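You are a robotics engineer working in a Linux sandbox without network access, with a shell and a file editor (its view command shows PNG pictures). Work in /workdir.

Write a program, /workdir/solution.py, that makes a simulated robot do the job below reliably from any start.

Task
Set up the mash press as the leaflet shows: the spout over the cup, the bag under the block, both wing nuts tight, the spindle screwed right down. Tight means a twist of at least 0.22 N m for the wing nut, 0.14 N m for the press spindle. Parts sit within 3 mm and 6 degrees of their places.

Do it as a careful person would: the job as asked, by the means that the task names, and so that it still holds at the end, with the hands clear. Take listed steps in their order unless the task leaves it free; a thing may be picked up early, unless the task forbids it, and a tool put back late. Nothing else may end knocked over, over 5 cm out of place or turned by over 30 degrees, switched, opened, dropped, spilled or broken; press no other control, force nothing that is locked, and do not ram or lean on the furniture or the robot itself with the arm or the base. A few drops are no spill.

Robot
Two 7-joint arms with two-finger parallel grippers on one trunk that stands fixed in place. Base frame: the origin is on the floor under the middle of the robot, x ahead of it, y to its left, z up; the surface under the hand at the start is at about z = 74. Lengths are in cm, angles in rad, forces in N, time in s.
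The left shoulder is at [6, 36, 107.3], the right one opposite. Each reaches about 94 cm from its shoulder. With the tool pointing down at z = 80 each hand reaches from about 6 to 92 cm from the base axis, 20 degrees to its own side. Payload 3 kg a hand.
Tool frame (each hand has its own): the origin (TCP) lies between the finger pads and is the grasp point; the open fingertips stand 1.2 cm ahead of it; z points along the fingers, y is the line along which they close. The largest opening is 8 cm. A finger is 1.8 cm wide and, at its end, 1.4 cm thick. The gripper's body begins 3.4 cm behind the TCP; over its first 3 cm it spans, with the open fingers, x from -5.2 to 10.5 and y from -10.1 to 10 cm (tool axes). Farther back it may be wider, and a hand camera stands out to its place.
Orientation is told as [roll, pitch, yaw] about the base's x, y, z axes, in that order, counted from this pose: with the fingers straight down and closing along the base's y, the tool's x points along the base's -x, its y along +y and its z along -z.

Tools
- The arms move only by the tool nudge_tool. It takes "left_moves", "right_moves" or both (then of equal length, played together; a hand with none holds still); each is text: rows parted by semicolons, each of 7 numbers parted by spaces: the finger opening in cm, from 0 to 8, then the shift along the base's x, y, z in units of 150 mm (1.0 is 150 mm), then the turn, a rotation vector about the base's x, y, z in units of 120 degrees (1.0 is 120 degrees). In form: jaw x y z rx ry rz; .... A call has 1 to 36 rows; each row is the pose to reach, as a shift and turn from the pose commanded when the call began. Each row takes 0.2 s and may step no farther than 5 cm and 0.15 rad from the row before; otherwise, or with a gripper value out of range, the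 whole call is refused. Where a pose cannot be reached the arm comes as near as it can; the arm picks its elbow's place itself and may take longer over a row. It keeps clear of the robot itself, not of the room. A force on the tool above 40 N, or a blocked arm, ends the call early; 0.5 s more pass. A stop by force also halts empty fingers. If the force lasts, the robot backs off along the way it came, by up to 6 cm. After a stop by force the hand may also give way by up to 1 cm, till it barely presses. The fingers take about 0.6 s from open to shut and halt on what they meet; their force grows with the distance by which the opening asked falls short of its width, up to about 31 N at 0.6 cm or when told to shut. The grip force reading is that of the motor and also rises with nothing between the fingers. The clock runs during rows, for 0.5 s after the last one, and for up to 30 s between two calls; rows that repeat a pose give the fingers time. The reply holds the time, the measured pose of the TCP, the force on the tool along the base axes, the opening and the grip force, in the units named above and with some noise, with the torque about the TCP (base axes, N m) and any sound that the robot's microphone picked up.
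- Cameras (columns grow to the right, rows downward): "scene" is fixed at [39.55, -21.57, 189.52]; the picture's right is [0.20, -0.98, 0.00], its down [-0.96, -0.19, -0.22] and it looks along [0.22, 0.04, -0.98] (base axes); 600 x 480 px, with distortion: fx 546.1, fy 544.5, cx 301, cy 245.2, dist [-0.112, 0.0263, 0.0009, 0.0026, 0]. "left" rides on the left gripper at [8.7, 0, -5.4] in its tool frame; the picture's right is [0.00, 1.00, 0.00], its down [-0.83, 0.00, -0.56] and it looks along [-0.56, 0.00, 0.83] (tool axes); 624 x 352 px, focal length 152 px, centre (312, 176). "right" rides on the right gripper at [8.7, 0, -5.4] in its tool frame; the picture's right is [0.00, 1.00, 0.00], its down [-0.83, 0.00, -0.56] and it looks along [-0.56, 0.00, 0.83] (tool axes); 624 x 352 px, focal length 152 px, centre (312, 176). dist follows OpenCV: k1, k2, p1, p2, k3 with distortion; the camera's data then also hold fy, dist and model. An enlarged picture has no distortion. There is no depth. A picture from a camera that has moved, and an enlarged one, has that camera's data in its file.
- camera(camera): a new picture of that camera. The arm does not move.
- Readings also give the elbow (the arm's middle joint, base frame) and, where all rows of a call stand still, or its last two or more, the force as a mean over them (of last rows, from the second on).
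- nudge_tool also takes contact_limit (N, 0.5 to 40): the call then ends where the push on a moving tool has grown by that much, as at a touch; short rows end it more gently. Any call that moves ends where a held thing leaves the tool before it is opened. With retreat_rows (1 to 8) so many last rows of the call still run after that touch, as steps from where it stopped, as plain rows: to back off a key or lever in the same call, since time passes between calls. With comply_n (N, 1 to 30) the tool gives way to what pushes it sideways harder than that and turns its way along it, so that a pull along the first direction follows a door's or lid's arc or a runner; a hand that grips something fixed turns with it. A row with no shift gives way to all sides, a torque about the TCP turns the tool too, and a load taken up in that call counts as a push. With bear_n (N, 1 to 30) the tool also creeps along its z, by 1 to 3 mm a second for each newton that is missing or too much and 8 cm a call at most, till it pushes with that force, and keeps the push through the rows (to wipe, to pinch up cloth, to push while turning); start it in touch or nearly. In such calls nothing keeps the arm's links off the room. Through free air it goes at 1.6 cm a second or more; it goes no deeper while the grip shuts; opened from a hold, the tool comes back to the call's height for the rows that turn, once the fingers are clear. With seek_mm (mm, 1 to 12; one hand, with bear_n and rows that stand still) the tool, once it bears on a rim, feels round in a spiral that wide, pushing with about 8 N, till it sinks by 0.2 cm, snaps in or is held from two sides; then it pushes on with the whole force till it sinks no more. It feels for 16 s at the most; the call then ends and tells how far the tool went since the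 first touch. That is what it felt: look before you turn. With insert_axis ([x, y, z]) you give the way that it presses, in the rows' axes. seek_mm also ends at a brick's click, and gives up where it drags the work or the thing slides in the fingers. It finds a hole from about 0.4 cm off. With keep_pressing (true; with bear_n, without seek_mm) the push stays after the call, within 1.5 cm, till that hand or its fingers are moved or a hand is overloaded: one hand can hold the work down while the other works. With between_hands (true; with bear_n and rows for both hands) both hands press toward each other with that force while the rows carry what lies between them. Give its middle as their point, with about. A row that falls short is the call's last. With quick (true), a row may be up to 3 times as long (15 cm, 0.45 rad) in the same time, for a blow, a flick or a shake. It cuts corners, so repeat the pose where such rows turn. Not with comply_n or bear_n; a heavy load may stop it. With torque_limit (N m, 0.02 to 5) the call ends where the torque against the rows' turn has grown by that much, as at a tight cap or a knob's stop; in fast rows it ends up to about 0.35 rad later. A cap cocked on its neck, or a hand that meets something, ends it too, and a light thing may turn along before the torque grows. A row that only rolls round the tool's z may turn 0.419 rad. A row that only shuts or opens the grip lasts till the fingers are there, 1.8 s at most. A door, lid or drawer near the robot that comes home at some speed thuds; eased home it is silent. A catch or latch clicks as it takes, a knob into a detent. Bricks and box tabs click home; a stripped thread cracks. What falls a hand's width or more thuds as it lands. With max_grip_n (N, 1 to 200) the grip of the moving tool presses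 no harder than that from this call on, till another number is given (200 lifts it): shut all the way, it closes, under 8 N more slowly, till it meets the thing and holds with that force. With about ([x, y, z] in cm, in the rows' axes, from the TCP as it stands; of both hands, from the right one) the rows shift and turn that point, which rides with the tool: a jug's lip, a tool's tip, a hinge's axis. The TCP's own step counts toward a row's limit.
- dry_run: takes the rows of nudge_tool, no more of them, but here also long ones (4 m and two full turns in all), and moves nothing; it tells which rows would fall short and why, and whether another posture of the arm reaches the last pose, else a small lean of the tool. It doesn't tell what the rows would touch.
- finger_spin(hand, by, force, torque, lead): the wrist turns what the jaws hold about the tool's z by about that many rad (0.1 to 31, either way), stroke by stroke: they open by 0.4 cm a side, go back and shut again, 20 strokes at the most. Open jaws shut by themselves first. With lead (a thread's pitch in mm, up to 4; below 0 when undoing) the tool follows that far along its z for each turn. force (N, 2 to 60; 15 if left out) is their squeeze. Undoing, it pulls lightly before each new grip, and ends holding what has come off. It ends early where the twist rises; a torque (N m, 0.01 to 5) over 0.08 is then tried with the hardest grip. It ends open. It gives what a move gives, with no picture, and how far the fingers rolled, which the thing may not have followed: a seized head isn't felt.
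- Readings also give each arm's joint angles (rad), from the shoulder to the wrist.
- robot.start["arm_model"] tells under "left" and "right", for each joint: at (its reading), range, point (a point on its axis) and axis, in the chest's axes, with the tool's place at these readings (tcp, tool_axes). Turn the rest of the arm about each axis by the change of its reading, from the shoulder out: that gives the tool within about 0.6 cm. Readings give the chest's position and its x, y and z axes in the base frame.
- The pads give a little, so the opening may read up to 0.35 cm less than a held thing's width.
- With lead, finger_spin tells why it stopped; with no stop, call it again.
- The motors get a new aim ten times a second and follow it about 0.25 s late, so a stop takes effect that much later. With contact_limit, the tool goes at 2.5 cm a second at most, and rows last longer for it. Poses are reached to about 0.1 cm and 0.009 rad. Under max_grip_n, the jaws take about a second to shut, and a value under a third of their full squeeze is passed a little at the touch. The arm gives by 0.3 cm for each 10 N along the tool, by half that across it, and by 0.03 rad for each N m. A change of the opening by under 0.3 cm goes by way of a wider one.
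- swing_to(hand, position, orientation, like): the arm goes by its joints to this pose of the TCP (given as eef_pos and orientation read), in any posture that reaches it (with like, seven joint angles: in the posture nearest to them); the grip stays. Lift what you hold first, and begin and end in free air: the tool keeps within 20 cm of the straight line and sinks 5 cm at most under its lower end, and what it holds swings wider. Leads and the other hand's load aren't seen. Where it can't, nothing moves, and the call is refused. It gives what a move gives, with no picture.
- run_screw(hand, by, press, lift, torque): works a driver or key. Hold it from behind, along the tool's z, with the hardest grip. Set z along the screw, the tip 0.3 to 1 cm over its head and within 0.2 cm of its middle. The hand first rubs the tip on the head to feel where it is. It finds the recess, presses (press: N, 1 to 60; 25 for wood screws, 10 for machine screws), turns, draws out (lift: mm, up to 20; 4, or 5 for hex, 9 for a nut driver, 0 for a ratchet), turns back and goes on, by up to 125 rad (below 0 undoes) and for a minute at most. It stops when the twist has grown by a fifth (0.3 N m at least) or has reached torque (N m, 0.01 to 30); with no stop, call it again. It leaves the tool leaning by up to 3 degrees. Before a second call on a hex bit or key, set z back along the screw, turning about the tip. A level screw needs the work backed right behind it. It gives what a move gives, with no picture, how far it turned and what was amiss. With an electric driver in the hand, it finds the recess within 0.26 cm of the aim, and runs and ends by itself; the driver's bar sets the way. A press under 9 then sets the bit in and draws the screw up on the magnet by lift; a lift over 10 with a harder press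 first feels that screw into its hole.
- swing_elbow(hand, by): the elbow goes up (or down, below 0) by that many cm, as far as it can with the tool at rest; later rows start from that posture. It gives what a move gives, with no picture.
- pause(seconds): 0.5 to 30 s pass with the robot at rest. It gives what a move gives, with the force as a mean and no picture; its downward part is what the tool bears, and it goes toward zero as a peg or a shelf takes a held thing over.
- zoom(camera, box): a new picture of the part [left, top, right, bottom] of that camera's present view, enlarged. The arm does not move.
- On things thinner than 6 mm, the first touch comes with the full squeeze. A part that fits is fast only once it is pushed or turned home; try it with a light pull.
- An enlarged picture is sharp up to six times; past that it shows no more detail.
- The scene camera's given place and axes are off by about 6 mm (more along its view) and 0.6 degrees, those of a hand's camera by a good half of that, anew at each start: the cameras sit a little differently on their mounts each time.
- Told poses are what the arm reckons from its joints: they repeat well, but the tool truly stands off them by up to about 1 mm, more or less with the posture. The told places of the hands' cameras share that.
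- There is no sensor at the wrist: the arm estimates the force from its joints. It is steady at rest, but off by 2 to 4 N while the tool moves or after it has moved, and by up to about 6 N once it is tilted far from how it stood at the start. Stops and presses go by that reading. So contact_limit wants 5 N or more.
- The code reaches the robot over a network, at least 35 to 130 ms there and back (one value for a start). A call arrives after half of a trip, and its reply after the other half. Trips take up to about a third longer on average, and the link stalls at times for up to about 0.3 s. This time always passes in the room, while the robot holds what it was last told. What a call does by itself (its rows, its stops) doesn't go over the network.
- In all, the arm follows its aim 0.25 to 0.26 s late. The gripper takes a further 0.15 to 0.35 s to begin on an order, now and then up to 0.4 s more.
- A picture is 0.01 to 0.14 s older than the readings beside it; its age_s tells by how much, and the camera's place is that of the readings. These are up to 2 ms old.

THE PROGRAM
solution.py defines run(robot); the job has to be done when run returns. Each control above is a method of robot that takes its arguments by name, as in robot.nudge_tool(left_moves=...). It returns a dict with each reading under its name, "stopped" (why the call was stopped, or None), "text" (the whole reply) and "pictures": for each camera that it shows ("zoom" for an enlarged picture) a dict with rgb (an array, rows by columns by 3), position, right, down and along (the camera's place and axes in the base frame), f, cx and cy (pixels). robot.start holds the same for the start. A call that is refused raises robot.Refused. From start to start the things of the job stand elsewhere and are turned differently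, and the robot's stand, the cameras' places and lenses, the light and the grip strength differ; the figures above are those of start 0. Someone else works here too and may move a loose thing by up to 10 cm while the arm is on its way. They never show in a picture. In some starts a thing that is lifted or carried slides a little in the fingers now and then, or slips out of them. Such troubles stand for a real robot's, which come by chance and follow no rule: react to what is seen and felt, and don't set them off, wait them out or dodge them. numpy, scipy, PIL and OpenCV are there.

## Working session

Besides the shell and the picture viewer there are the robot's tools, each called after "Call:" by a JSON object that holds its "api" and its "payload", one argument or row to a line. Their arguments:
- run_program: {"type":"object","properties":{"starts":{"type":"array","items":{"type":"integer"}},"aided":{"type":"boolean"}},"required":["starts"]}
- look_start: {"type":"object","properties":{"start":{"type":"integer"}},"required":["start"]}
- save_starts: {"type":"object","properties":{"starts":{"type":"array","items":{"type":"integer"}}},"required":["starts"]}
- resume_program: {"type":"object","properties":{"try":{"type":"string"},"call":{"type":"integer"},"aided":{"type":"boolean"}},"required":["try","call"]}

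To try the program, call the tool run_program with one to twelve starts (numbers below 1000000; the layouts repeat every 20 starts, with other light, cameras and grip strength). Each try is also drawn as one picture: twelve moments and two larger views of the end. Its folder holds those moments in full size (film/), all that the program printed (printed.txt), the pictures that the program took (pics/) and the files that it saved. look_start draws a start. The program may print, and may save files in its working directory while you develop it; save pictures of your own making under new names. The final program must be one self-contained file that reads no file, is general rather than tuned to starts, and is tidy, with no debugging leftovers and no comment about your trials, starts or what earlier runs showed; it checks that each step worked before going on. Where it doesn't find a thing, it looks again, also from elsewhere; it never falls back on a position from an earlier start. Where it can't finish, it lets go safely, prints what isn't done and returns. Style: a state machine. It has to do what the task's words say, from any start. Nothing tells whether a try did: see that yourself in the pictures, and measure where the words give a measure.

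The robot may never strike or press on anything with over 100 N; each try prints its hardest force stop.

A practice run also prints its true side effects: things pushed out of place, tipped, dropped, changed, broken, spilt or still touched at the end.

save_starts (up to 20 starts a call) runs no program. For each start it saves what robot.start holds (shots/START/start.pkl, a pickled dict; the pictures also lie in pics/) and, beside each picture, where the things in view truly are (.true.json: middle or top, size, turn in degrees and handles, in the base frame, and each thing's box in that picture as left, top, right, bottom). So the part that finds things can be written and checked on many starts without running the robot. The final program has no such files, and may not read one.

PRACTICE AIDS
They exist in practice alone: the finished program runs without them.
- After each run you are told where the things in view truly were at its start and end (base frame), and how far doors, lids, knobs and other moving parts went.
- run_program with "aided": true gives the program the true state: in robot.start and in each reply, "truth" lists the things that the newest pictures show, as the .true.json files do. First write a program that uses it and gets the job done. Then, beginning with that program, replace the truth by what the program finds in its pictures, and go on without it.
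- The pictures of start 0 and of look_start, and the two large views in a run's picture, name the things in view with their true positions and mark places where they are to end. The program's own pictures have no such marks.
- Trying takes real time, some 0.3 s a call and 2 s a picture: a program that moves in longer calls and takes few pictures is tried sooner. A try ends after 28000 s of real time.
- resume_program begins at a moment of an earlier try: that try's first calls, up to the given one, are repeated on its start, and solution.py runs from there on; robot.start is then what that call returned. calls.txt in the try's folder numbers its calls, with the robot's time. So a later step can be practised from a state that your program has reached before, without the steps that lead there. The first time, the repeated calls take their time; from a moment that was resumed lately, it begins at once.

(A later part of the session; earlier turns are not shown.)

```bash
cd /workdir && cat src/40_arm.py src/50_scene.py src/60_plan.py
```

```text
# ---------------------------------------------------------------------------------------- arms

UPPER_ARM, FOREARM, FOREARM_KINK = 32.66, 39.28, 0.211
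WRIST_BACK, WRIST_ASIDE, WRIST_MIDDLE = 20.7, 8.8, 0.785
GIRTHS = np.array([4.6, 4.8, 4.8, 5.2, 5.3, 5.2, 5.0, 5.8, 6.5])


class Link:
    """The robot and its newest readings."""

    def __init__(self, robot):
        self.robot, self.reply = robot, robot.start

    def call(self, control, **arguments):
        try:
            self.reply = getattr(self.robot, control)(**arguments)
        except self.robot.Refused as refusal:
            print(f"{control} was refused: {refusal}")
            self.reply = dict(self.reply, stopped="refused")
        return self.reply


class Hand:
    """One arm with its gripper and camera."""

    def __init__(self, link, side):
        self.link, self.side = link, side
        self.sign = 1 if side == "right" else -1
        start = link.robot.start
        self.shoulder = np.add(start["arm_model"][side]["point"][0], start["chest position"])
        self.jaw = min(8.0, self.width)
        self.aim = self.stance          # the stance last commanded, from which rows are counted
        self.mount = np.eye(4)
        self.white = None
        self.lens = View(start["pictures"][side], self)

    def reading(self, name):
        return np.array(self.link.reply[f"{self.side}_{name}"], float)

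    @property
    def width(self):
        return float(self.reading("gripper_width"))

    @property
    def tool(self):
        turn = Rotation.from_euler("xyz", self.reading("orientation")).as_rotvec()
        return pose(*self.reading("eef_pos"), turn) @ FINGERS_DOWN

    @property
    def stance(self):
        tool = self.tool
        return stance_of(tool, self.bearing(tool) - self.sign * self.reading("joint angles")[6])

    def bearing(self, tool):
        return np.arctan2(*(tool[:3, 3] - self.shoulder)[1::-1])

    def stance_for(self, tool):
        """The stance of a tool pose whose yaw lies well within the wrist's range."""
        return stance_of(tool, self.bearing(tool) + WRIST_MIDDLE * self.sign)

    def posture(self, stance):
        """With the elbow up: the joints' ease (below 0: out of range), and the middles of GIRTHS."""
        tool = tool_pose(stance)
        fingers = tool[:3, 2]
        back = tool[:3, 3] - WRIST_BACK * fingers
        hinge = unit(cross(UP, back - self.shoulder))
        for _ in range(4):
            outward = unit(cross(fingers, hinge))
            wrist = back - WRIST_ASIDE * outward
            reach = np.linalg.norm(wrist - self.shoulder)
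            ahead = (wrist - self.shoulder) / reach
            left = unit(cross(UP, ahead))
            cosine = (FOREARM ** 2 + reach ** 2 - UPPER_ARM ** 2) / (2 * FOREARM * reach)
            dip = np.arccos(min(cosine, 1.0)) + FOREARM_KINK
            forearm = np.cos(dip) * ahead - np.sin(dip) * cross(ahead, left)
            normal = cross(forearm, fingers)
            hinge = unit(0.3 * hinge + 0.7 * unit(normal * np.sign(normal @ left) + 0.02 * left))
        twist = np.arccos(min(hinge @ left, 1.0))
        bend = np.arctan2(normal @ hinge, forearm @ fingers)
        roll = stance[3] - self.bearing(tool)
        roll += wrap(np.arctan2(-tool[:3, 0] @ hinge, -tool[:3, 0] @ outward) - roll)
        ease = min((UPPER_ARM + FOREARM - reach) / 6, (reach - 23) / 8, bend + 0.4, 1.1 - twist,
                   2.75 - abs(roll - WRIST_MIDDLE * self.sign))
        links = [wrist - length * forearm + aside * hinge
                 for length, aside in ((0, 0), (0, 4), (0, 8), (8, 7), (16, 4), (24, 0))]
        return ease, np.array([back + 6 * fingers, back, (back + wrist) / 2, *links])

    def play(self, stances, **options):
        """Sends the stances as rows, in as many calls as it takes; tells why it stopped early."""
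        for first in range(0, len(stances), 36):
            start, rows = tool_pose(self.aim), []
            for stance in stances[first:first + 36]:
                goal = tool_pose(stance)
                turn = Rotation.from_matrix(goal[:3, :3] @ start[:3, :3].T).as_rotvec()
                row = [self.jaw, *(goal - start)[:3, 3] / 15.0, *turn / np.radians(120)]
                rows.append(" ".join(f"{value:.5f}" for value in row))
            reply = self.link.call("nudge_tool", **{f"{self.side}_moves": ";".join(rows)}, **options)
            self.aim = self.stance if reply["stopped"] else stance.copy()
            if reply["stopped"]:
                return reply["stopped"]
        return None

    def move(self, *stances, step=4.0, **options):
        """Goes through the stances in straight lines, then corrects its aim by where it got to."""
        stopped = self.play(between([self.aim, *stances], step, 0.13) + [stances[-1]], **options)
        self.aim += (self.stance - self.aim) * (0.3 if self.is_at(self.aim, 0.5) else 1.0)
        return stopped

    def feel_in(self):
        """Bears down and feels round in a spiral; tells whether the held thing sank into place."""
        stopped = self.play([self.aim] * 3, bear_n=8, seek_mm=7, insert_axis=[0, 0, -1])
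        self.aim = self.stance
        return "sank" in (stopped or "")

    def lift_elbow(self):
        """Brings the elbow back over the line from shoulder to wrist, as posture() takes it to be."""
        tool = self.tool
        sideways = unit(cross(UP, carry(tool, -WRIST_BACK * UP) - self.shoulder))
        if abs((self.reading("elbow") - self.shoulder) @ sideways) > 9:
            self.link.call("swing_elbow", hand=self.side, by=20)

    def is_at(self, stance, within=0.3):
        error = self.stance - stance
        return np.linalg.norm(error[:3]) < within and np.abs(error[3:]).max() < 0.04

    def set_jaw(self, jaw, **options):
        self.jaw = jaw
        self.play([self.aim], **options)

    def holds(self, hold):
        if self.link.reply.get("stopped"):      # the fingers may still be closing on nothing
            self.link.call("pause", seconds=1.0)
        return abs(self.width - hold.width) < min(0.55, 0.6 * hold.width)

    def roll_to(self, stance, **options):
        """Turns the upright tool about its own axis, which may go in longer steps."""
        return self.play(between([self.aim, stance], 1.0, 0.35), **options)

    def twist(self):
        """The torque with which a gripped screw resists tightening, as a mean of readings at rest."""
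        readings = [self.reading("ft_torque")[2]]
        while len(readings) < 4 and np.mean(readings) > 0.3:
            self.link.call("pause", seconds=0.5)
            readings.append(self.reading("ft_torque")[2])
        return np.mean(readings)

    def look(self, points=None):
        """A picture, enlarged so that it just holds the points; without points, a wide one."""
        size = np.array(self.lens.rgb.shape[1::-1])
        middle, share = size * (0.5, 0.3125), 0.625
        if points is not None:
            pixels = self.lens.project(carry(self.lens.tool @ inverse(self.tool), points)).clip(0, size)
            low, high = pixels.min(axis=0), pixels.max(axis=0)
            share = np.clip(((high - low + 24) / size).max(), 0.25, 1.0)
            middle = ((low + high) / 2).clip(size * share / 2, size * (1 - share / 2))
        corners = np.rint([middle - size * share / 2, middle + size * share / 2])
        reply = self.link.robot.zoom(camera=self.side, box=[int(value) for value in corners.ravel()])
        return View(reply["pictures"]["zoom"], self)


# --------------------------------------------------------------------------------------- scene

CLEAR = 0.68    # the belief that leaves no doubt about how a thing lies,
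SURE = 0.5      # that which it takes to find one,
LIKELY = 0.35   # and that which confirms one where it is expected


@dataclass
class Thread:
    """How a part is screwed down."""
    pitch: float
    torque: float               # the reading to stop at, well above what counts as tight
    hold: Hold


NUT_THREAD = Thread(0.125, 0.6, Hold(yawed(PI / 2, z=1.6), 1.8, 5.5))
SPINDLE_THREAD = Thread(0.3, 0.45, Hold(pose(z=9.5), 4.55, 6.2, 20))


@dataclass(eq=False)
class Thing:
    """Something on the table. A part of the press also has a seat, in the press's frame."""
    name: str
    seat: np.ndarray = None
    guide: "Thing" = None       # what it is centred on
    mouth: float = 0.0          # this far above its seat it enters its guide
    caught: float = 0.0         # from this far above its seat it slides home by itself
    drop: float = 0.0           # this far above its seat it is let go at the latest
    thread: Thread = None
    place: np.ndarray = None
    tight: bool = False
    done: bool = False
    setbacks: int = 0
    failures: list = field(default_factory=list)    # tool poses that came to nothing

    @property
    def kind(self):
        return KINDS[self.name]

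    @property
    def keyed(self):
        """Whether it matters how it is turned in its seat."""
        return self.name in ("pan", "beam")

    @property
    def press_on(self):
        return 0.0 if self.name == "bag" else 0.3


class Scene:
    """All that is known to stand on the table."""

    def __init__(self):
        press = self.press = Thing("press", np.eye(4))
        barrel = Thing("barrel", pose(z=4.9), press, 0.6, 0.35)
        self.parts = [
            Thing("cup", pose(RING, z=0.6), press, 0.5, 0.3),
            Thing("pan", pose(z=BED), press, 0.7, 0.4),
            barrel,
            Thing("bag", pose(z=5.4), press, 6.1, 4.0, 3.4),
            Thing("block", pose(z=10.6), barrel, 0.9, 0.55),
            Thing("beam", pose(z=SHOULDER), press, 3.6, 3.25),
            *[Thing("nut", pose(y=y, z=18.0), press, 1.6, 1.2, 0.7, NUT_THREAD) for y in (-POST, POST)],
            Thing("spindle", pose(z=14.2), press, 4.6, 2.0, 1.2, SPINDLE_THREAD),
        ]
        others = [Thing(name) for name in ("leaflet", "leaflet", "new stone", "old stone", "holder")]
        self.things = [self.press, *others, *self.parts]

    def seat_of(self, part):
        """Where the part is to end: as in the leaflet, but centred on its guide as that stands."""
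        nominal = self.press.place @ part.guide.seat
        return pose(*(part.guide.place - nominal)[:2, 3]) @ self.press.place @ part.seat

    def known(self, *but):
        return [thing for thing in self.things if thing not in but and thing.place is not None]

    def solids(self, *but):
        return [solid for thing in self.known(*but) for solid in placed(thing.kind.pieces, thing.place)]

    def cloud(self, *but):
        return np.concatenate([carry(thing.place, thing.kind.cloud) for thing in self.known(*but)])

    def find(self, thing, views, least=SURE, enough=0.0):
        """Looks for the thing at rest and, unless the belief in that is enough, lying in any way."""
        others, thing.place = self.solids(thing), None
        best = least
        for finder, doubt in ((search, 0.0), (hunt, 0.04)):
            for merit, place in finder(views, thing.kind, others):
                if merit - doubt > best and np.mean(distance(others, carry(place, thing.kind.skin)) < 0.1) < 0.25:
                    best, thing.place = merit - doubt, thing.kind.settled(place)
            if best > enough:
                break
        return thing.place is not None

    def find_all(self, views):
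        """Large things go first, as they explain what would pass for small ones."""
        for thing in sorted(self.things, key=lambda thing: -thing.kind.size):
            if thing.place is None:
                self.find(thing, views)
        for part in self.parts:
            if part.place is None:
                self.find(part, views, enough=SURE)


# ------------------------------------------------------------------------------------ planning

PITCHES = 0.15 * np.arange(-7, 8)
LEANS = np.array([pose(turn=(roll, 0, 0)) @ pose(turn=(0, pitch, 0)) @ FINGERS_DOWN
                  for pitch, roll in product(0.1 * np.arange(-13, 14), 0.25 * np.arange(-3, 4))])
FAR = 2.0
HOVER = 6.0
STAGING_COST = 1.0


def gap_to(pieces, tool, points):
    """How near the points come to pieces that ride with the tool; FAR at the most."""
    local = (points - tool[:3, 3]) @ tool[:3, :3]
    local = local[(local[:, 2] > -10.4 - FAR) & (np.abs(local[:, 1]) < 10.2 + FAR)
                  & (np.abs(local[:, 0] - 2.85) < 8.05 + FAR) & (local[:, 2] < 1.2 + FAR)]
    return distance(placed(pieces), local).min(initial=FAR)


def lowest(pieces, tool):
    """The height above the table of the lowest corner of boxes that ride with the tool."""
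    ups = tool[..., 2, :]
    return np.min([ups @ piece.frame[:, 3] - np.abs(ups[..., :3]) @ piece.half for piece in pieces], 0) - TABLE


def detours(start, goal):
    """The stops of ways to the goal: straight, or in a curve to come in from one side."""
    yield [start, goal]
    for radius, angle, aside in product((11, 18), np.arange(12) * PI / 6, (-9, 0, 9)):
        gate = shifted(goal, radius * np.cos(angle), radius * np.sin(angle))
        bend = shifted((start + gate) / 2, *unit((gate - start)[1::-1]) * (aside, -aside))
        if all(41 < x < 86 and -52 < y < max(start[1], goal[1]) + 3 for x, y in (gate[:2], bend[:2])):
            yield [start, bend, gate, goal]


class Relief:
    """The height of what stands on the table, each thing taken 1.1 cm wider all round."""
    CORNER, CELL = np.array([0.0, -120.0]), 0.25

    def __init__(self, points):
        heights = np.zeros((520, 800), np.float32)
        np.maximum.at(heights, self.cells(points), points[:, 2] - TABLE)
        self.heights = cv2.dilate(heights, cv2.getStructuringElement(cv2.MORPH_ELLIPSE, (9, 9)))

    def cells(self, points):
        cells = ((points[..., :2] - self.CORNER) / self.CELL).astype(int).clip(0, (519, 799))
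        return cells[..., 0], cells[..., 1]

    def under(self, points):
        return self.heights[self.cells(points)]


@dataclass
class Plan:
    """One pick and place: to the thing's seat, or to a better spot on the table."""
    hand: Hand
    hold: Hold
    grasp: np.ndarray           # the stance in which the thing is gripped
    held: np.ndarray            # the thing's pose in the tool frame once it is gripped
    cost: float
    release: np.ndarray = None  # the stance in which it is let go
    seats: bool = False
    seen: np.ndarray = None     # the thing's pose in the tool frame by its outline alone
    misses: int = 0


class Planner:
    """Chooses grasps and paths for one thing, keeping clear of all the others."""

    def __init__(self, scene, thing=None):
        self.scene, self.thing = scene, thing
        self.points = scene.cloud(thing)
        self.tree = cKDTree(self.points)

    def room(self, hand, stance, pieces, load=None):
        """The joints' ease and the clearance of arm, hand and load (points in the tool frame)."""
        ease, links = hand.posture(stance)
        tool = tool_pose(stance)
        if ease < 0.03 or lowest(pieces, tool) < 0.12:
            return -1.0, -1.0
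        beside = np.minimum(self.tree.query(links, distance_upper_bound=12)[0], links[:, 2] - TABLE)
        gaps = [gap_to(pieces, tool, self.points), (beside - GIRTHS).min() / (1.5 + lean_of(stance))]
        if load is not None:
            gaps.append(self.tree.query(carry(tool, load), distance_upper_bound=FAR)[0].min())
        return ease, min(gaps)

    def cost(self, hand, stance, hold):
        """The risk of a stance with open fingers; endless where it is out of the question."""
        ease, gap = self.room(hand, stance, hold.gripper)
        if gap < 0.12:
            return np.inf
        return (1.5 * max(0.5 - ease, 0) + 0.5 * max(1 / gap - 1 / 1.3, 0)
                + 0.02 * abs(stance[3] - hand.bearing(tool_pose(stance)) - 0.4 * hand.sign))

    def reaches(self, hands, place):
        """Ways to grip the thing at this place, not yet checked, the plainest first."""
        plans = []
        for hold in self.thing.kind.holds:
            frame = place @ hold.frame
            slope = 0.0 if hold.level else np.arcsin(np.clip(frame[2, 0], -1, 1))
            for side, pitch in product((-1, 1), PITCHES if abs(frame[2, 0]) < 0.48 else ()):
                tool = (yawed(yaw_of(frame), *frame[:3, 3]) @ pose(turn=(0, -slope, 0))
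                        @ pose(turn=(pitch, 0, 0)) @ yawed(side * PI / 2) @ FINGERS_DOWN @ pose(z=-hold.back))
                lift = max(hold.floor + 0.25 - lowest(hold.gripper[:6], tool), 0.0)
                tool[2, 3] += lift
                for skew in hold.skews if lift < 0.85 else ():
                    turned = yawed(skew, *frame[:2, 3]) @ pose(*-frame[:2, 3]) @ tool
                    failed = sum(np.linalg.norm((turned - other)[:3] * (8, 8, 8, 1)) < 4
                                 for other in self.thing.failures)
                    cost = hold.risk + 0.8 * (abs(pitch) + abs(slope) + abs(skew) + lift) + 0.6 * failed
                    plans += [Plan(hand, hold, hand.stance_for(turned), inverse(tool) @ place,
                                   cost + 0.3 * (hand.sign < 0)) for hand in hands]
        return sorted(plans, key=lambda plan: plan.cost)

    def grasp_cost(self, plan, place):
        """The cost of a plan with the risk of its grasp added."""
        own = carry(place, self.thing.kind.cloud)
        cost = self.cost(plan.hand, plan.grasp, plan.hold)
        if np.isinf(cost) or gap_to(plan.hold.gripper, tool_pose(plan.grasp), own) < 0.1:
            return np.inf
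        if plan.hand.posture(shifted(plan.grasp, z=HOVER))[0] < 0:
            return np.inf
        return plan.cost + cost

    def best_release(self, plan, places, most_lean):
        """The cost and the stance of the best way to put the held thing at one of these places."""
        options = [(np.inf, None)]
        for place in places:
            stance = plan.hand.stance_for(place @ inverse(plan.held))
            if lean_of(stance) < most_lean and plan.hand.posture(shifted(stance, z=HOVER))[0] > 0:
                options.append((self.cost(plan.hand, stance, plan.hold) + lean_of(stance), stance))
        return min(options, key=lambda option: option[0])

    def direct(self, hand, place, limit=np.inf):
        """The best plan that takes the thing from this place to its seat, if any is below limit."""
        seat = self.scene.seat_of(self.thing) @ pose(z=self.thing.drop)
        step = {"pan": 2 * PI, "beam": PI}.get(self.thing.name, PI / 16)
        seats = [seat @ yawed(yaw) for yaw in np.arange(0, 2 * PI, step)]
        best, known = None, {}
        for plan in self.reaches([hand], place):
            if plan.hold.seats and plan.cost < limit and (cost := self.grasp_cost(plan, place)) < limit:
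                key = (plan.held[:3, 2:] if len(seats) > 2 else plan.held).round(2).tobytes()
                if key not in known:
                    known[key] = self.best_release(plan, seats, 0.85)
                cost += known[key][0] + 4 * max(plan.held[0, 2] - 0.2, 0)   # its foot is to stay in view
                if cost < limit:
                    limit = cost
                    best = replace(plan, cost=limit, release=known[key][1], seats=True)
        return best

    def spots(self, start):
        """Free spots on the table within easy reach of the right hand, the best first."""
        grid = np.array(list(product(range(44, 66, 2), range(-50, 14, 2))), float)
        free = cKDTree(self.points[:, :2]).query(grid)[0]
        merit = np.minimum(free, 13) - 0.06 * np.linalg.norm(grid - start, axis=1)
        merit -= 0.1 * np.abs(grid[:, 0] - 54)
        spots = []
        for spot in grid[np.argsort(-merit)]:
            if all(np.linalg.norm(spot - other) > 7 for other in spots):
                spots.append(spot)
        return spots[:5]

    def attitudes(self, plan):
        """The best ways to set the held thing down, as (cost, its pose over the table's origin).

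        A fallen thing is to be turned till it settles by itself as it rests, or else at least some
        of the way; failing that, it is only moved to where it can be gripped better.
        """
        kind = self.thing.kind
        tools = tool_pose(plan.grasp)[None] if kind.rests(self.thing.place) else LEANS
        places = tools @ plan.held
        points = carry_each(places, kind.cloud)
        bottoms = points[..., 2].min(axis=1)
        falls = np.maximum(bottoms - TABLE + 0.45 - lowest(plan.hold.gripper, tools), 0.0)
        after = np.abs(kind.tipped(places))
        costs = 3 * after + 1.5 * (after > 0.45) + 1.5 * falls + (PI - tilt_of(tools)) ** 2
        return [(costs[k], pose(*-points[k, :, :2].mean(axis=0), TABLE + falls[k] - bottoms[k]) @ places[k])
                for k in np.argsort(costs)[:2] if falls[k] < 2.5]

    def staged(self, plan, lying, right):
        """The plan with a spot added to set the thing down, from which the right hand can go on."""
        kind, best = self.thing.kind, replace(plan, cost=99.0)
        for spot in self.spots(plan.grasp[:2]):
            moved = [yawed(yaw, *spot) @ lying for yaw in np.arange(12) * PI / 6]
            moved = [place for place in moved
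                     if self.tree.query(carry(place, kind.cloud), distance_upper_bound=FAR)[0].min() > 1.5]
            for places in [[place] for place in moved] if kind.period_at(lying) else [moved]:
                cost, release = self.best_release(plan, places, 1.5)
                cost += plan.cost
                if cost < best.cost and kind.rests(self.thing.place):
                    onward = self.direct(right, kind.settled(places[0]), best.cost - cost)
                    cost += onward.cost if onward else np.inf
                if cost < best.cost:
                    best = replace(plan, cost=cost, release=release)
            if best.release is not None:
                return best
        return None

    def plan(self, hands):
        """The best next pick and place for the thing; None if there is none."""
        right, place = hands[0], self.thing.place
        direct = self.direct(right, place) if abs(self.thing.kind.tipped(place)) < 0.13 else None
        if direct and direct.cost < STAGING_COST + 0.6:
            return direct
        options = []
        for plan in self.reaches(hands, place):
            if len(options) < 6 or plan.cost < options[5][0].cost:
                if np.isfinite(cost := self.grasp_cost(plan, place)):
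                    options += [(replace(plan, cost=cost + more), lying) for more, lying in self.attitudes(plan)]
                    options.sort(key=lambda option: option[0].cost)
        for plan, lying in options[:6]:
            if staged := self.staged(plan, lying, right):
                return direct if direct and direct.cost < staged.cost + STAGING_COST else staged
        return direct

    def path(self, hand, goal, held=None):
        """Stances that lead to the goal; None if there is no way."""
        start, pieces = hand.stance, gripper(max(hand.jaw, hand.width))
        load = None if held is None else carry(held, self.thing.kind.skin)
        low = [] if held is None else self.low_ways(start, goal, pieces, load)
        for floor, gap, choice in ((2.0, 1.0, low), (7.0, 1.5, self.high_ways(hand, start, goal))):
            for ways in choice:
                if all(self.passable(hand, stance, pieces, load, floor, gap)
                       for stance in between(ways, 2.0, 0.2)):
                    return [*ways, goal]
        return None

    def passable(self, hand, stance, pieces, load, floor, gap):
        tool = tool_pose(stance)
        bottom = lowest(pieces, tool) if load is None else carry(tool, load)[:, 2].min() - TABLE
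        return bottom > floor and self.room(hand, stance, pieces, load)[1] > gap

    @staticmethod
    def high_ways(hand, start, goal):
        """Ways up, across and down, the lowest first."""
        middle = stance_at(*hand.shoulder[:2] + 56 * unit((start + goal)[:2] / 2 - hand.shoulder[:2]),
                           0.0, (start[3] + goal[3]) / 2)
        for stops, height in product(([start, goal], [start, middle, goal]), TABLE + np.arange(10, 39, 4)):
            yield [np.r_[stop[:2], max(stop[2], height), stop[3:]] for stop in stops]

    def low_ways(self, start, goal, pieces, load):
        """Ways on which a load stays low and over bare table; where a fall does least harm first."""
        relief, body = Relief(self.points), np.vstack([load, skin(pieces, 1.5)[0]])
        options = []
        for stops in detours(start * (1, 1, 0, 1, 1, 1), goal * (1, 1, 0, 1, 1, 1)):
            ways = np.array([stops[0], *between(stops, 2.0, 0.13)])
            points = np.array([carry(tool_pose(stance), body) for stance in ways])
            ground = relief.under(points)
            for floor in (3.0, 8.0, 14.0):
                need = TABLE + (np.maximum(ground + 2.0, floor) - points[..., 2]).max(axis=1)
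                need = np.maximum(ndimage.maximum_filter1d(need, 3), np.r_[start[2], 0 * need[2:], goal[2]])
                heights = np.minimum(np.maximum.accumulate(need), np.maximum.accumulate(need[::-1])[::-1])
                fall = heights + points[:, :len(load), 2].min(axis=1) - TABLE
                harm = np.where(ground[:, :len(load)].max(axis=1) > 0, 3 * fall + 5, fall)
                rows = 1 + np.abs(np.diff(heights, prepend=start[2])) / 4
                rows[-1] += (heights[-1] - goal[2]) / 4
                options.append((harm @ rows, np.c_[ways[:, :2], heights, ways[:, 3:]]))
        return [ways for _, ways in sorted(options, key=lambda option: option[0])]
```

```bash
cd /workdir && cat src/70_job.py; cat hooks.py
```

```text
# ------------------------------------------------------------------------------------- the job

State = Enum("State", "SURVEY CHOOSE SEARCH EXAMINE PLAN APPROACH GRIP CARRY SET_DOWN SEAT INSPECT SCREW "
                      "FINISH END")

# Stances from which the hands overlook the table: x, y, yaw, pitch.
TOURS = {
    "left": [(50, 14, 0.0, 0.25), (72, 8, -0.3, 0.0), (64, 14, -1.57, 0.1), (66, 10, -3.0, 0.2)],
    "right": [(50, -32, 0.0, 0.25), (66, -66, -0.2, 0.0), (76, -46, 0.0, 0.0), (74, -18, 0.3, 0.1),
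              (64, -28, 1.57, 0.0), (72, -38, 3.0, 0.15), (62, -22, -1.3, 0.0)],
}
# Where to aim beside a seat after one miss, after two, and so on.
ASIDE = [(0.0, 0.0)] + [(radius * np.cos(angle), radius * np.sin(angle))
                        for radius in (0.13, 0.28) for angle in np.arange(6) * PI / 3]
FOUR_SIDES = (np.arange(4) - 1) * PI / 2
MAX_SETBACKS = 12
TOUCH = 7.0


class Job:
    """The state machine: each state is a method that returns the next state."""

    def __init__(self, robot):
        self.link = Link(robot)
        self.hands = self.right, self.left = Hand(self.link, "right"), Hand(self.link, "left")
        self.scene = Scene()
        self.part = self.step = None
        self.tours = 0

    def run(self):
        state = State.SURVEY
        while state is not State.END:
            state = getattr(self, state.name.lower())()

    def setback(self, why, state):
        """Goes on in that state, unless this part has had its share of trouble."""
        print(f"{self.part.name}: {why}")
        self.part.setbacks += 1
        return state if self.part.setbacks <= MAX_SETBACKS else State.FINISH

    def park(self, hand):
        home = stance_at(34, -50 * hand.sign, TABLE + 38)
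        if not hand.is_at(home, 2.0):
            here = hand.stance
            path = self.scene.known() and Planner(self.scene).path(hand, home)
            hand.move(*path or [shifted(here, z=max(home[2] - here[2], 0)), home])

    def travel(self, hand, goal, held=None):
        """Takes the hand to the goal over all that is on the table; tells whether it got there."""
        self.park(self.right if hand is self.left else self.left)
        hand.lift_elbow()
        path = Planner(self.scene, None if held is None else self.part).path(hand, goal, held)
        return bool(path) and not hand.move(*path) and hand.is_at(goal)

    def look_round(self, hand, place, height, points=None, turns=(-0.5, 1.1), back=0.0):
        """Pictures from several sides, with the hand that high up and that far back from the place."""
        yaws, views = hand.bearing(place) + hand.sign * np.array(turns), []
        if abs(yaws[0] - hand.stance[3]) > abs(yaws[-1] - hand.stance[3]):
            yaws = yaws[::-1]
        for yaw in yaws:
            reach = (place - yawed(yaw) @ pose(back))[:2, 3] - hand.shoulder[:2]
            x, y = hand.shoulder[:2] + unit(reach) * np.clip(np.linalg.norm(reach), 30, 74)
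            if self.travel(hand, stance_at(x, y, TABLE + height, yaw)):
                views.append(hand.look(points))
        return views

    def tour(self, hand):
        """Pictures of the hand's side of the table; each tour takes them from other places."""
        x0, y0, z0, yaw0 = ((0, 0, 32, 0.0), (-4, 5, 33, 0.3), (-3, -5, 35, -0.3))[self.tours % 3]
        views = []
        for x, y, yaw, pitch in TOURS[hand.side]:
            hand.move(stance_at(x + x0, y + y0, TABLE + z0, yaw + yaw0, pitch), step=4.8)
            views.append(hand.look())
        if hand.white is None:
            hand.white = table_grey(views)
        return views

    def gauge_press(self, views):
        """Measures the press from all round, and by it how the cameras sit on the hands."""
        press = self.scene.press
        for slack in (0.8, 0.5):
            press.place = refine(views[self.right], press.kind, press.place, (), slack, mount_of=self.right)
        close = self.look_round(self.right, press.place, STUD_TIP + 7, carry(press.place, press.kind.skin),
                                FOUR_SIDES)
        press.place = refine(views[self.right] + close, press.kind, press.place, (), 0.2, mount_of=self.right)
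        for slack in (0.8, 0.5):
            refine(views[self.left], press.kind, press.place, (), slack, FIXED, mount_of=self.left)

    def survey(self):
        """Finds all that is not yet seated."""
        views = {}
        for hand, other in ((self.left, self.right), (self.right, self.left)):
            self.park(other)
            if self.scene.known():
                self.park(hand)
            views[hand] = self.tour(hand)
        self.tours += 1
        if self.scene.press.place is None:
            if not self.scene.find(self.scene.press, views[self.right]):
                return State.SURVEY if self.tours < 3 else State.FINISH
            self.gauge_press(views)
        for part in self.scene.parts:
            if not part.done:
                part.place = None
        self.scene.find_all(views[self.right] + views[self.left])
        return State.CHOOSE

    def choose(self):
        self.part = next((part for part in self.scene.parts if not part.done), None)
        if self.part is None:
            return State.FINISH
        if self.part.place is None:
            print(f"{self.part.name}: not found on the table")
            return State.INSPECT
        return State.PLAN if self.part.kind.rests(self.part.place) else State.EXAMINE

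    def locate(self, close):
        """Looks for the part from four sides of where it was last known to be."""
        part = self.part
        middle = carry(part.place, part.kind.skin).mean(axis=0)
        frame = middle + (part.kind.size / 2 + 2) * np.vstack([np.eye(3), -np.eye(3)]) if close else None
        views = self.look_round(self.left if middle[1] > 15 else self.right, pose(*middle),
                                24 if close else 27, frame, FOUR_SIDES, back=10)
        return len(views) > 1 and self.scene.find(part, views, LIKELY if close else SURE, CLEAR)

    def search(self):
        if not self.locate(close=False):
            return State.SURVEY
        return State.PLAN if self.part.kind.rests(self.part.place) else State.EXAMINE

    def examine(self):
        """Takes close pictures of a part that has fallen, to tell exactly how it lies."""
        return State.PLAN if self.locate(close=True) else self.setback("cannot make it out", State.SURVEY)

    def plan(self):
        self.step = Planner(self.scene, self.part).plan(self.hands)
        return State.APPROACH if self.step else self.setback("no way to grip it", State.SURVEY)

    def approach(self):
        """Takes the open hand over the part, and looks whether and where exactly it lies."""
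        part, step, hand = self.part, self.step, self.step.hand
        hand.jaw = step.hold.opening
        if not self.travel(hand, shifted(step.grasp, z=HOVER)):
            part.failures.append(tool_pose(step.grasp))
            return self.setback("could not get over it", State.SEARCH)
        views, others = [hand.look(carry(part.place, part.kind.halo_and_skin))], self.scene.solids(part)
        merit, place = confirmed(views, part.kind, refine(views, part.kind, part.place, others, 0.8), others)
        if merit < LIKELY:
            return self.setback("it is not where it was", State.SEARCH)
        step.grasp = stance_of(place @ inverse(part.place) @ tool_pose(step.grasp), step.grasp[3])
        part.place = place
        if np.isinf(Planner(self.scene, part).grasp_cost(step, place)):
            return self.setback("no room for the fingers", State.PLAN)
        return State.GRIP

    def in_fingers(self, expected, around=np.zeros((0, 3))):
        """The held part's pose in the tool frame by its outline, and the picture that shows it."""
        part, hand = self.part, self.step.hand
        part.place = hand.tool @ expected
        view = hand.look(np.vstack([carry(part.place, part.kind.halo_and_skin), around]))
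        place = refine([view], part.kind, part.place, self.scene.solids(part), 0.4, IN_FINGERS, hand.tool)
        return inverse(hand.tool) @ place, view

    def grip(self):
        """Lowers the fingers round the part, shuts them and notes how it looks in them."""
        part, step, hand = self.part, self.step, self.step.hand
        hand.lift_elbow()
        if not hand.move(shifted(step.grasp, z=HOVER - 0.5), shifted(step.grasp, z=2.5), contact_limit=TOUCH):
            hand.move(step.grasp, step=0.3, contact_limit=TOUCH)
        if hand.is_at(step.grasp):
            hand.set_jaw(0.0, max_grip_n=step.hold.force)
            if hand.holds(step.hold):
                step.seen, _ = self.in_fingers(step.held)
                return State.CARRY
            hand.set_jaw(step.hold.opening)
        part.failures.append(tool_pose(step.grasp))
        hand.move(shifted(hand.aim, z=HOVER))
        return self.setback("could not grip it", State.SEARCH)

    def carry(self):
        part, step, hand = self.part, self.step, self.step.hand
        height = part.mouth - part.drop + 2.5 if step.seats else 2.0
        arrived = self.travel(hand, shifted(step.release, z=height), step.held)
        if not hand.holds(step.hold):
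            return self.lost()
        if not arrived:
            return self.put_back("could not carry it over")
        return State.SEAT if step.seats else State.SET_DOWN

    def lost(self):
        """A part that slips out over its seat may have fallen into it."""
        part, hand = self.part, self.step.hand
        part.place = pose(*(hand.tool @ self.step.held)[:2, 3], TABLE)
        hand.set_jaw(self.step.hold.opening)
        over_seat = np.linalg.norm((part.place - self.scene.seat_of(part))[:2, 3]) < 3
        return self.setback("it slipped from the fingers", State.INSPECT if over_seat else State.SEARCH)

    def put_back(self, why):
        """Sends the held part back to where it was taken; failing that, it goes down right here."""
        step = self.step
        print(f"{self.part.name}: {why}")
        self.part.failures.append(tool_pose(step.grasp))
        if step.release is step.grasp:
            step.release = np.r_[step.hand.stance[:2], step.grasp[2], step.hand.stance[3:]]
            return State.SET_DOWN
        step.release, step.seats = step.grasp, False
        return State.CARRY

    def let_go(self, back=0.0):
        """Opens the fingers and draws them up, and that far back along themselves."""
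        hand = self.step.hand
        hand.set_jaw(self.step.hold.opening)
        self.part.place = hand.tool @ self.step.held
        hand.move(shifted(hand.aim, *1.5 * UP - back * hand.tool[:3, 2]), step=0.75)

    def set_down(self):
        hand = self.step.hand
        hand.lift_elbow()
        hand.move(shifted(self.step.release, z=-0.2), step=0.3, contact_limit=TOUCH)
        self.let_go(back=2.0)
        return self.setback("set down to be gripped anew", State.SEARCH)

    def sight(self):
        """The held part's pose in the tool frame, as it may have slid; measures a loose guide anew."""
        part, step, guide = self.part, self.step, self.part.guide
        if guide is self.scene.press:
            seen, _ = self.in_fingers(step.seen)
        else:
            seen, view = self.in_fingers(step.seen, carry(guide.place, guide.kind.skin))
            guide.place = refine([view], guide.kind, guide.place, self.scene.solids(guide), 0.2, SLIDING)
        slid = np.linalg.norm(carry(seen, part.kind.skin) - carry(step.seen, part.kind.skin), axis=1).max()
        return seen @ inverse(step.seen) @ step.held if slid > (0.55 if part.thread else 0.3) else step.held

    def seat(self):
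        """Lowers the held part home by touch; after a miss it rises to aim a little aside."""
        part, step, hand = self.part, self.step, self.step.hand
        hand.lift_elbow()
        held, seat = self.sight(), self.scene.seat_of(part)
        turn = yaw_of(inverse(seat) @ hand.tool @ held)
        turn -= wrap(turn, part.kind.period) if part.keyed else 0.0
        goal = shifted(stance_of(seat @ yawed(turn) @ inverse(held), hand.stance[3]), *ASIDE[step.misses])
        hand.move(shifted(goal, z=part.mouth + 1.6))
        hand.move(shifted(goal, z=part.mouth + 0.7), step=0.25, contact_limit=TOUCH)
        hand.move(shifted(goal, z=part.drop - part.press_on), step=0.25, contact_limit=TOUCH)
        caught = goal[2] + part.caught
        if part.thread and hand.stance[2] > caught and hand.holds(step.hold) and hand.feel_in():
            caught += 0.3
        if hand.stance[2] < caught and hand.holds(step.hold):
            self.let_go()
            return State.INSPECT
        if hand.holds(step.hold):
            hand.move(np.r_[hand.aim[:2], goal[2] + part.mouth + 2.0, hand.aim[3:]], step=0.6)
        if not hand.holds(step.hold):
            return self.lost()
        step.misses += 1
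        tries = 3 if part.thread else len(ASIDE)
        return State.SEAT if step.misses < tries else self.put_back("it does not go in")

    def inspect(self):
        """Looks whether the part sits in its seat, and for a screw, how far down it is."""
        part, kind = self.part, self.part.kind
        seat, others = self.scene.seat_of(part), self.scene.solids(part)
        rises = spaced(0.0, part.mouth, 0.6)
        points = np.vstack([carry(seat @ pose(z=rise), kind.halo_and_skin) for rise in rises])
        views = self.look_round(self.right, seat, max(points[:, 2].max() - TABLE, STUD_TIP + 1) + 3, points)
        yaws = [0.0] if part.keyed else kind.yaws(seat)
        place = likeliest(views, kind, [seat @ yawed(yaw, z=rise) for yaw, rise in product(yaws, rises)],
                          others, 0.15)
        if part.name == "pan":
            place = by_accent(views, kind, place, others)
        if part.name != "bag":      # in the barrel it shows no edges that could be measured
            place = refine(views, kind, place, others, 0.4, IN_SEAT)
        if belief(views, kind, place, others) < LIKELY:
            return self.setback("it is not in its seat", State.SURVEY if part.place is None else State.SEARCH)
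        error = inverse(seat) @ place
        part.place = place if kind.period else place @ yawed(-yaw_of(place))
        if part.thread and error[2, 3] < part.caught:
            if not part.tight:
                return State.SCREW
            if error[2, 3] > 0.35:
                part.tight = False
                return self.setback("it is not right down", State.SCREW)
        elif (np.hypot(*error[:2, 3]) > 0.3 or error[2, 3] > 0.35 or tilt_of(error) > 0.07
              or part.keyed and abs(yaw_of(error)) > 0.07):
            return self.setback("it sits askew", State.PLAN)
        part.done = True
        return State.CHOOSE

    def screw(self):
        """Turns the part by half turns, gripping anew for each, till it is tight."""
        part, hand, thread = self.part, self.right, self.part.thread
        lowest_grip = self.scene.seat_of(part) @ thread.hold.frame
        grip = part.place @ thread.hold.frame
        last, floor = hand.bearing(grip) - 0.7, lowest_grip[2, 3]
        stance = stance_at(*lowest_grip[:2, 3], np.clip(grip[2, 3], floor, floor + part.drop),
                           last + (yaw_of(grip) + PI / 2 - last) % PI)
        hand.jaw = thread.hold.opening
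        if (not self.travel(hand, shifted(stance, z=4)) or hand.move(shifted(stance, z=1), contact_limit=TOUCH)
                or hand.move(stance, step=0.25, contact_limit=TOUCH)):
            return self.setback("could not get the fingers round it", State.INSPECT)
        for _ in range(24):
            if stance[3] < last + 0.3:
                hand.set_jaw(thread.hold.opening)
                stance[3] += PI
                hand.roll_to(stance)
            hand.set_jaw(0.0, max_grip_n=thread.hold.force)
            if not hand.holds(thread.hold):
                break
            stance[2:4] = max(stance[2] - thread.pitch * (stance[3] - last) / (2 * PI), floor), last
            if hand.roll_to(stance, torque_limit=0.3):
                stance[3] = hand.aim[3]
                part.tight = self.tighten(stance, thread.torque)
                if part.tight:
                    break
        hand.set_jaw(thread.hold.opening)
        hand.move(shifted(hand.aim, z=4))
        return State.INSPECT if part.tight else self.setback("it did not get tight", State.INSPECT)

    def tighten(self, stance, torque):
        """Turns the stance on in small steps till the twist is there; tells whether it came."""
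        for _ in range(15):
            if self.right.twist() > torque:
                return True
            stance[3] -= 0.06
            self.right.roll_to(stance)
        return False

    def finish(self):
        for hand in self.hands:
            self.park(hand)
        left = [part.name for part in self.scene.parts if not part.done]
        print("Not done: " + ", ".join(left) if left else "The press is set up.")
        return State.END


def run(robot):
    Job(robot).run()


# ================= DEV HOOKS =================
import pickle, os, time, json, sys
np.set_printoptions(precision=2, suppress=True, linewidth=200)
def vec(P): return np.r_[P[:3,3],np.degrees(Rotation.from_matrix(P[:3,:3]).as_rotvec())]
_print=print; LOG=open('log.txt','w') if 'runs' in os.getcwd() else None
def log(*a):
    if LOG: _print(*a,file=LOG,flush=True)
def print(*a):
    log(*a)
    if not str(a[0]).startswith((' ','==')) and 'gripped anew' not in str(a[0]): _print(*a)
class Spy:
    def __init__(s,robot,n=0): s.r=robot; s.start=robot.start; s.Refused=robot.Refused; s.n=n; s.truth=None
    def __getattr__(s,name):
        def f(**k):
            r=getattr(s.r,name)(**k); s.n+=1
            if r.get('truth') is not None: s.truth=r['truth']
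            if name=='nudge_tool':
                h='left' if 'left_moves' in k else 'right'; rows=k[h+'_moves'].count(';')+1
                extra=[l for l in r['text'].split('\n') if not l.startswith(('time','left_','right_','chest','left joints','right joints','stopped'))]
                log(f"   #{s.n} t={r['time']:.0f} {h[0]} n{rows} p={r[h+'_eef_pos']} o={r[h+'_orientation']} F={r[h+'_ft_force']} Tz={r[h+'_ft_torque'][2]} w={r[h+'_gripper_width']} el={r[h+'_elbow'][2]:.0f} q5={r[h+'_joint angles'][4]:.1f}",(r['stopped'] or '')[:110],*extra)
            elif name=='swing_elbow': log(f"   #{s.n} elbow {r[k['hand']+'_elbow']} q5={r[k['hand']+'_joint angles'][4]:.1f}",r['stopped'])
            return r
        return f
VIEWS=[]; JOB=[None]
_look=Hand.look
def look(self,points=None):
    v=_look(self,points); spy=self.link.robot
    VIEWS.append(dict(n=spy.n,side=self.side,tool=v.tool,width=self.width,rgb=cv2.imencode('.png',v.rgb.astype(np.uint8))[1],focal=v.focal,centre=v.centre,told=v.told,truth=spy.truth))
    v.n=spy.n
    return v
Hand.look=look
NAMES={'cup':'drip cup','pan':'drip pan','barrel':'perforated barrel','bag':'cassava mash bag','block':'pressing block','beam':'cross beam','nut':'wing nut','spindle':'press spindle'}
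MID={'cup':(0,0,1.8),'pan':(-1.7,0,1),'barrel':(0,0,3.3),'bag':(0,0,2.6),'block':(0,0,1.8),'beam':(0,0,1.4),'nut':(0,0,1.2),'spindle':(0,0,5)}
def vs_truth(place):
    job=JOB[0]; c=carry(place,np.array(MID[job.part.name],float)); T=[t for t in job.link.robot.truth or [] if t['name']==NAMES[job.part.name]]
    if not T: return f'{c} tilt {np.degrees(tilt_of(place)):.1f}'
    t=min(T,key=lambda t:np.linalg.norm(t['centre']-c)); return f"{c} tilt {np.degrees(tilt_of(place)):.1f} | true {t['centre']} yaw {t['yaw']} tilt {t['tilt']} err {c-t['centre']}"
_belief=belief
def belief(views,kind,place,screens=()):
    b=_belief(views,kind,place,screens); who=sys._getframe(1).f_code.co_name; who=sys._getframe(2).f_code.co_name if who=='confirmed' else who
    if who in('approach','inspect'): print(f'   belief {b:.2f} edge {edge_match(views,kind,place,screens):.2f} colour {colour_match(views,kind,place,screens):.2f} spill {spill(views,kind,place,screens):.2f} views',[v.n for v in views])
    if who=='inspect': print('   seen',vs_truth(place),'off seat',vec(inverse(JOB[0].scene.seat_of(JOB[0].part))@place))
    if who in('search','hunt') and JOB[0].part and kind is JOB[0].part.kind and b>.4: print(f'   {who} {b:.2f}',vs_truth(place))
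    return b
_inf=Job.in_fingers
def in_fingers(self,expected,*a):
    seen,v=_inf(self,expected,*a); k=self.part.kind
    slid=np.linalg.norm(carry(seen,k.skin)-carry(expected,k.skin),axis=1).max()
    print('   held',vs_truth(v.tool@self.step.held),('slid' if expected is self.step.seen else 'bias')+f' {slid:.2f} change',vec(inverse(expected)@seen)); return seen,v
Job.in_fingers=in_fingers
def snapshot(job,state):
    st=job.part and job.step and dict(vars(job.step),hand=job.step.hand.side,hold=job.part.kind.holds.index(job.step.hold) if job.step.hold in job.part.kind.holds else None)
    return dict(n=job.link.robot.n,state=state.name,tours=job.tours,part=job.part and job.scene.parts.index(job.part),step=st,
        hands={h.side:(h.mount,h.white,h.jaw) for h in job.hands},
        things=[{k:getattr(t,k) for k in('place','tight','done','setbacks')}|dict(failures=list(t.failures)) for t in job.scene.things])
def restore(job,s):
    job.tours=s['tours']; job.part=None if s['part'] is None else job.scene.parts[s['part']]
    for h in job.hands: h.mount,h.white,h.jaw=s['hands'][h.side]; h.aim=h.stance
    for t,d in zip(job.scene.things,s['things']): vars(t).update(d)
    if s['step'] and s['step']['hold'] is not None:
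        job.step=Plan(**dict(s['step'],hand=job.right if s['step']['hand']=='right' else job.left,hold=job.part.kind.holds[s['step']['hold']]))
    return State[s['state']]
SNAPS=[]
def do(job,state):
    SNAPS.append(snapshot(job,state)); pickle.dump(SNAPS,open('snaps.pkl','wb'))
    print(f"== {state.name} {job.part.name if job.part else ''} @{job.link.robot.n} t={job.link.reply['time']:.0f}")
    t0=time.process_time(); nxt=getattr(job,state.name.lower())()
    if state is State.SURVEY: print('   found',[(t.name,None if t.place is None else vec(t.place)[[0,1,5]].round(1).tolist()) for t in job.scene.things],'\n   press',vec(job.scene.press.place) if job.scene.press.place is not None else None,'mount',vec(job.right.mount),f'cpu {time.process_time()-t0:.1f}')
    if state is State.PLAN and job.step: p=job.step; print(f"   plan {p.hand.side} hold {job.part.kind.holds.index(p.hold)} cost {p.cost:.1f} grasp {p.grasp} release {p.release} seats {p.seats} tipped {job.part.kind.tipped(job.part.place):.2f}>{job.part.kind.tipped(tool_pose(p.release)@p.held):.2f} cpu {time.process_time()-t0:.1f}")
    if state in(State.APPROACH,State.SEARCH,State.EXAMINE) and job.part.place is not None: print('   place',vs_truth(job.part.place),f'cpu {time.process_time()-t0:.1f}')
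    if state is State.SEAT and job.part.guide.name!='press': print('   guide',vec(job.part.guide.place))
    return nxt
def toss(job,rng):
    """turn a resting part over and let it fall at a free spot"""
    P=Planner(job.scene,job.part); kind=job.part.kind; want=rng.uniform(1.1,1.7)
    for plan in sorted(P.reaches(job.hands,job.part.place),key=lambda p:p.cost-1.5*min(lean_of(p.grasp),.6)):
        if not np.isfinite(P.grasp_cost(plan,job.part.place)): continue
        places=LEANS@plan.held
        if job.part.name=='beam': places=places[np.abs(places[:,2,1])<.3]
        lying=places[np.argmin(np.abs(np.abs(kind.tipped(places))-want))]; pts=carry(lying,kind.cloud); lying=pose(*-pts.mean(0)[:2],TABLE+rng.uniform(2,5)-pts[:,2].min())@lying
        for spot in P.spots(plan.grasp[:2]):
            c,rel=P.best_release(plan,[yawed(y,*spot)@lying for y in rng.uniform(0,7,8)],1.5)
            if rel is not None:
                job.step=replace(plan,release=rel); st=State.APPROACH
                while st in(State.APPROACH,State.GRIP,State.CARRY,State.SET_DOWN): st=do(job,st)
                return st
    return State.PLAN
def dropping(job,rng,chance):
    """open the fingers somewhere along a carry, once a part"""
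    travel=job.travel; done=set()
    def f(hand,goal,held=None):
        if held is None or job.part in done or not job.step.seats or job.part.name not in chance or rng.random()>chance[job.part.name]: return travel(hand,goal,held)
        done.add(job.part); job.park(job.left); hand.lift_elbow(); path=Planner(job.scene,job.part).path(hand,goal,held)
        if not path: return False
        rows=between([hand.aim,*path],4.0,0.13); k=int(rng.uniform(.3,1)*len(rows)); hand.play(rows[:k])
        print(f'DEV drop {job.part.name} at row {k}/{len(rows)}',(hand.tool@held)[:3,3]); hand.set_jaw(job.step.hold.opening); hand.move(shifted(hand.aim,z=3)); hand.set_jaw(0.0); return False
    job.travel=f
def run(robot):
    spy=Spy(robot); state=State.SURVEY
    cfg=json.load(open('/workdir/dev.json')); number=int(os.getcwd().split('start')[-1]); rng=np.random.default_rng(number); cfg.update(cfg.get(str(number),{}))
    if robot.start['time']>0.5:
        old=pickle.load(open(f"/workdir/runs/{cfg['try']}/snaps.pkl",'rb')); s=[s for s in old if s['n']==cfg['call']][cfg.get('which',0)]
        spy.n=cfg['call']; spy.start=pickle.load(open(f"/workdir/runs/{cfg['try']}/first.pkl",'rb'))
        job=Job(spy); job.link.call('pause',seconds=0.5); state=restore(job,s); state=State[cfg.get('state',state.name)]
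    else: job=Job(spy)
    JOB[0]=job; pickle.dump(spy.start,open('first.pkl','wb'))
    if 'drop' in cfg: dropping(job,rng,cfg['drop'])
    try:
        if 'mess' in cfg:
            do(job,State.SURVEY)
            for k in cfg['mess']:
                job.part=job.scene.parts[k]; job.step=None
                if job.part.place is None: continue
                state=toss(job,rng); job.part.setbacks=6; first=None
                while state not in(State.FINISH,State.INSPECT) and not(state is State.PLAN and job.part.kind.rests(job.part.place)):
                    state=State.INSPECT if state is State.CHOOSE and job.part.place is None else do(job,State.EXAMINE if state is State.CHOOSE else state)
                    if state is State.PLAN and first is None: first=vs_truth(job.part.place)
                print(f'MESS {job.part.name} {state.name} setbacks {job.part.setbacks-6}\n  first',first,'\n  last ',None if job.part.place is None else vs_truth(job.part.place))
            state=State.FINISH
        while state is not State.END and [state.name,job.part and job.part.name]!=cfg.get('stop'): state=do(job,state)
    finally: pickle.dump(VIEWS,open('views.pkl','wb'))
```

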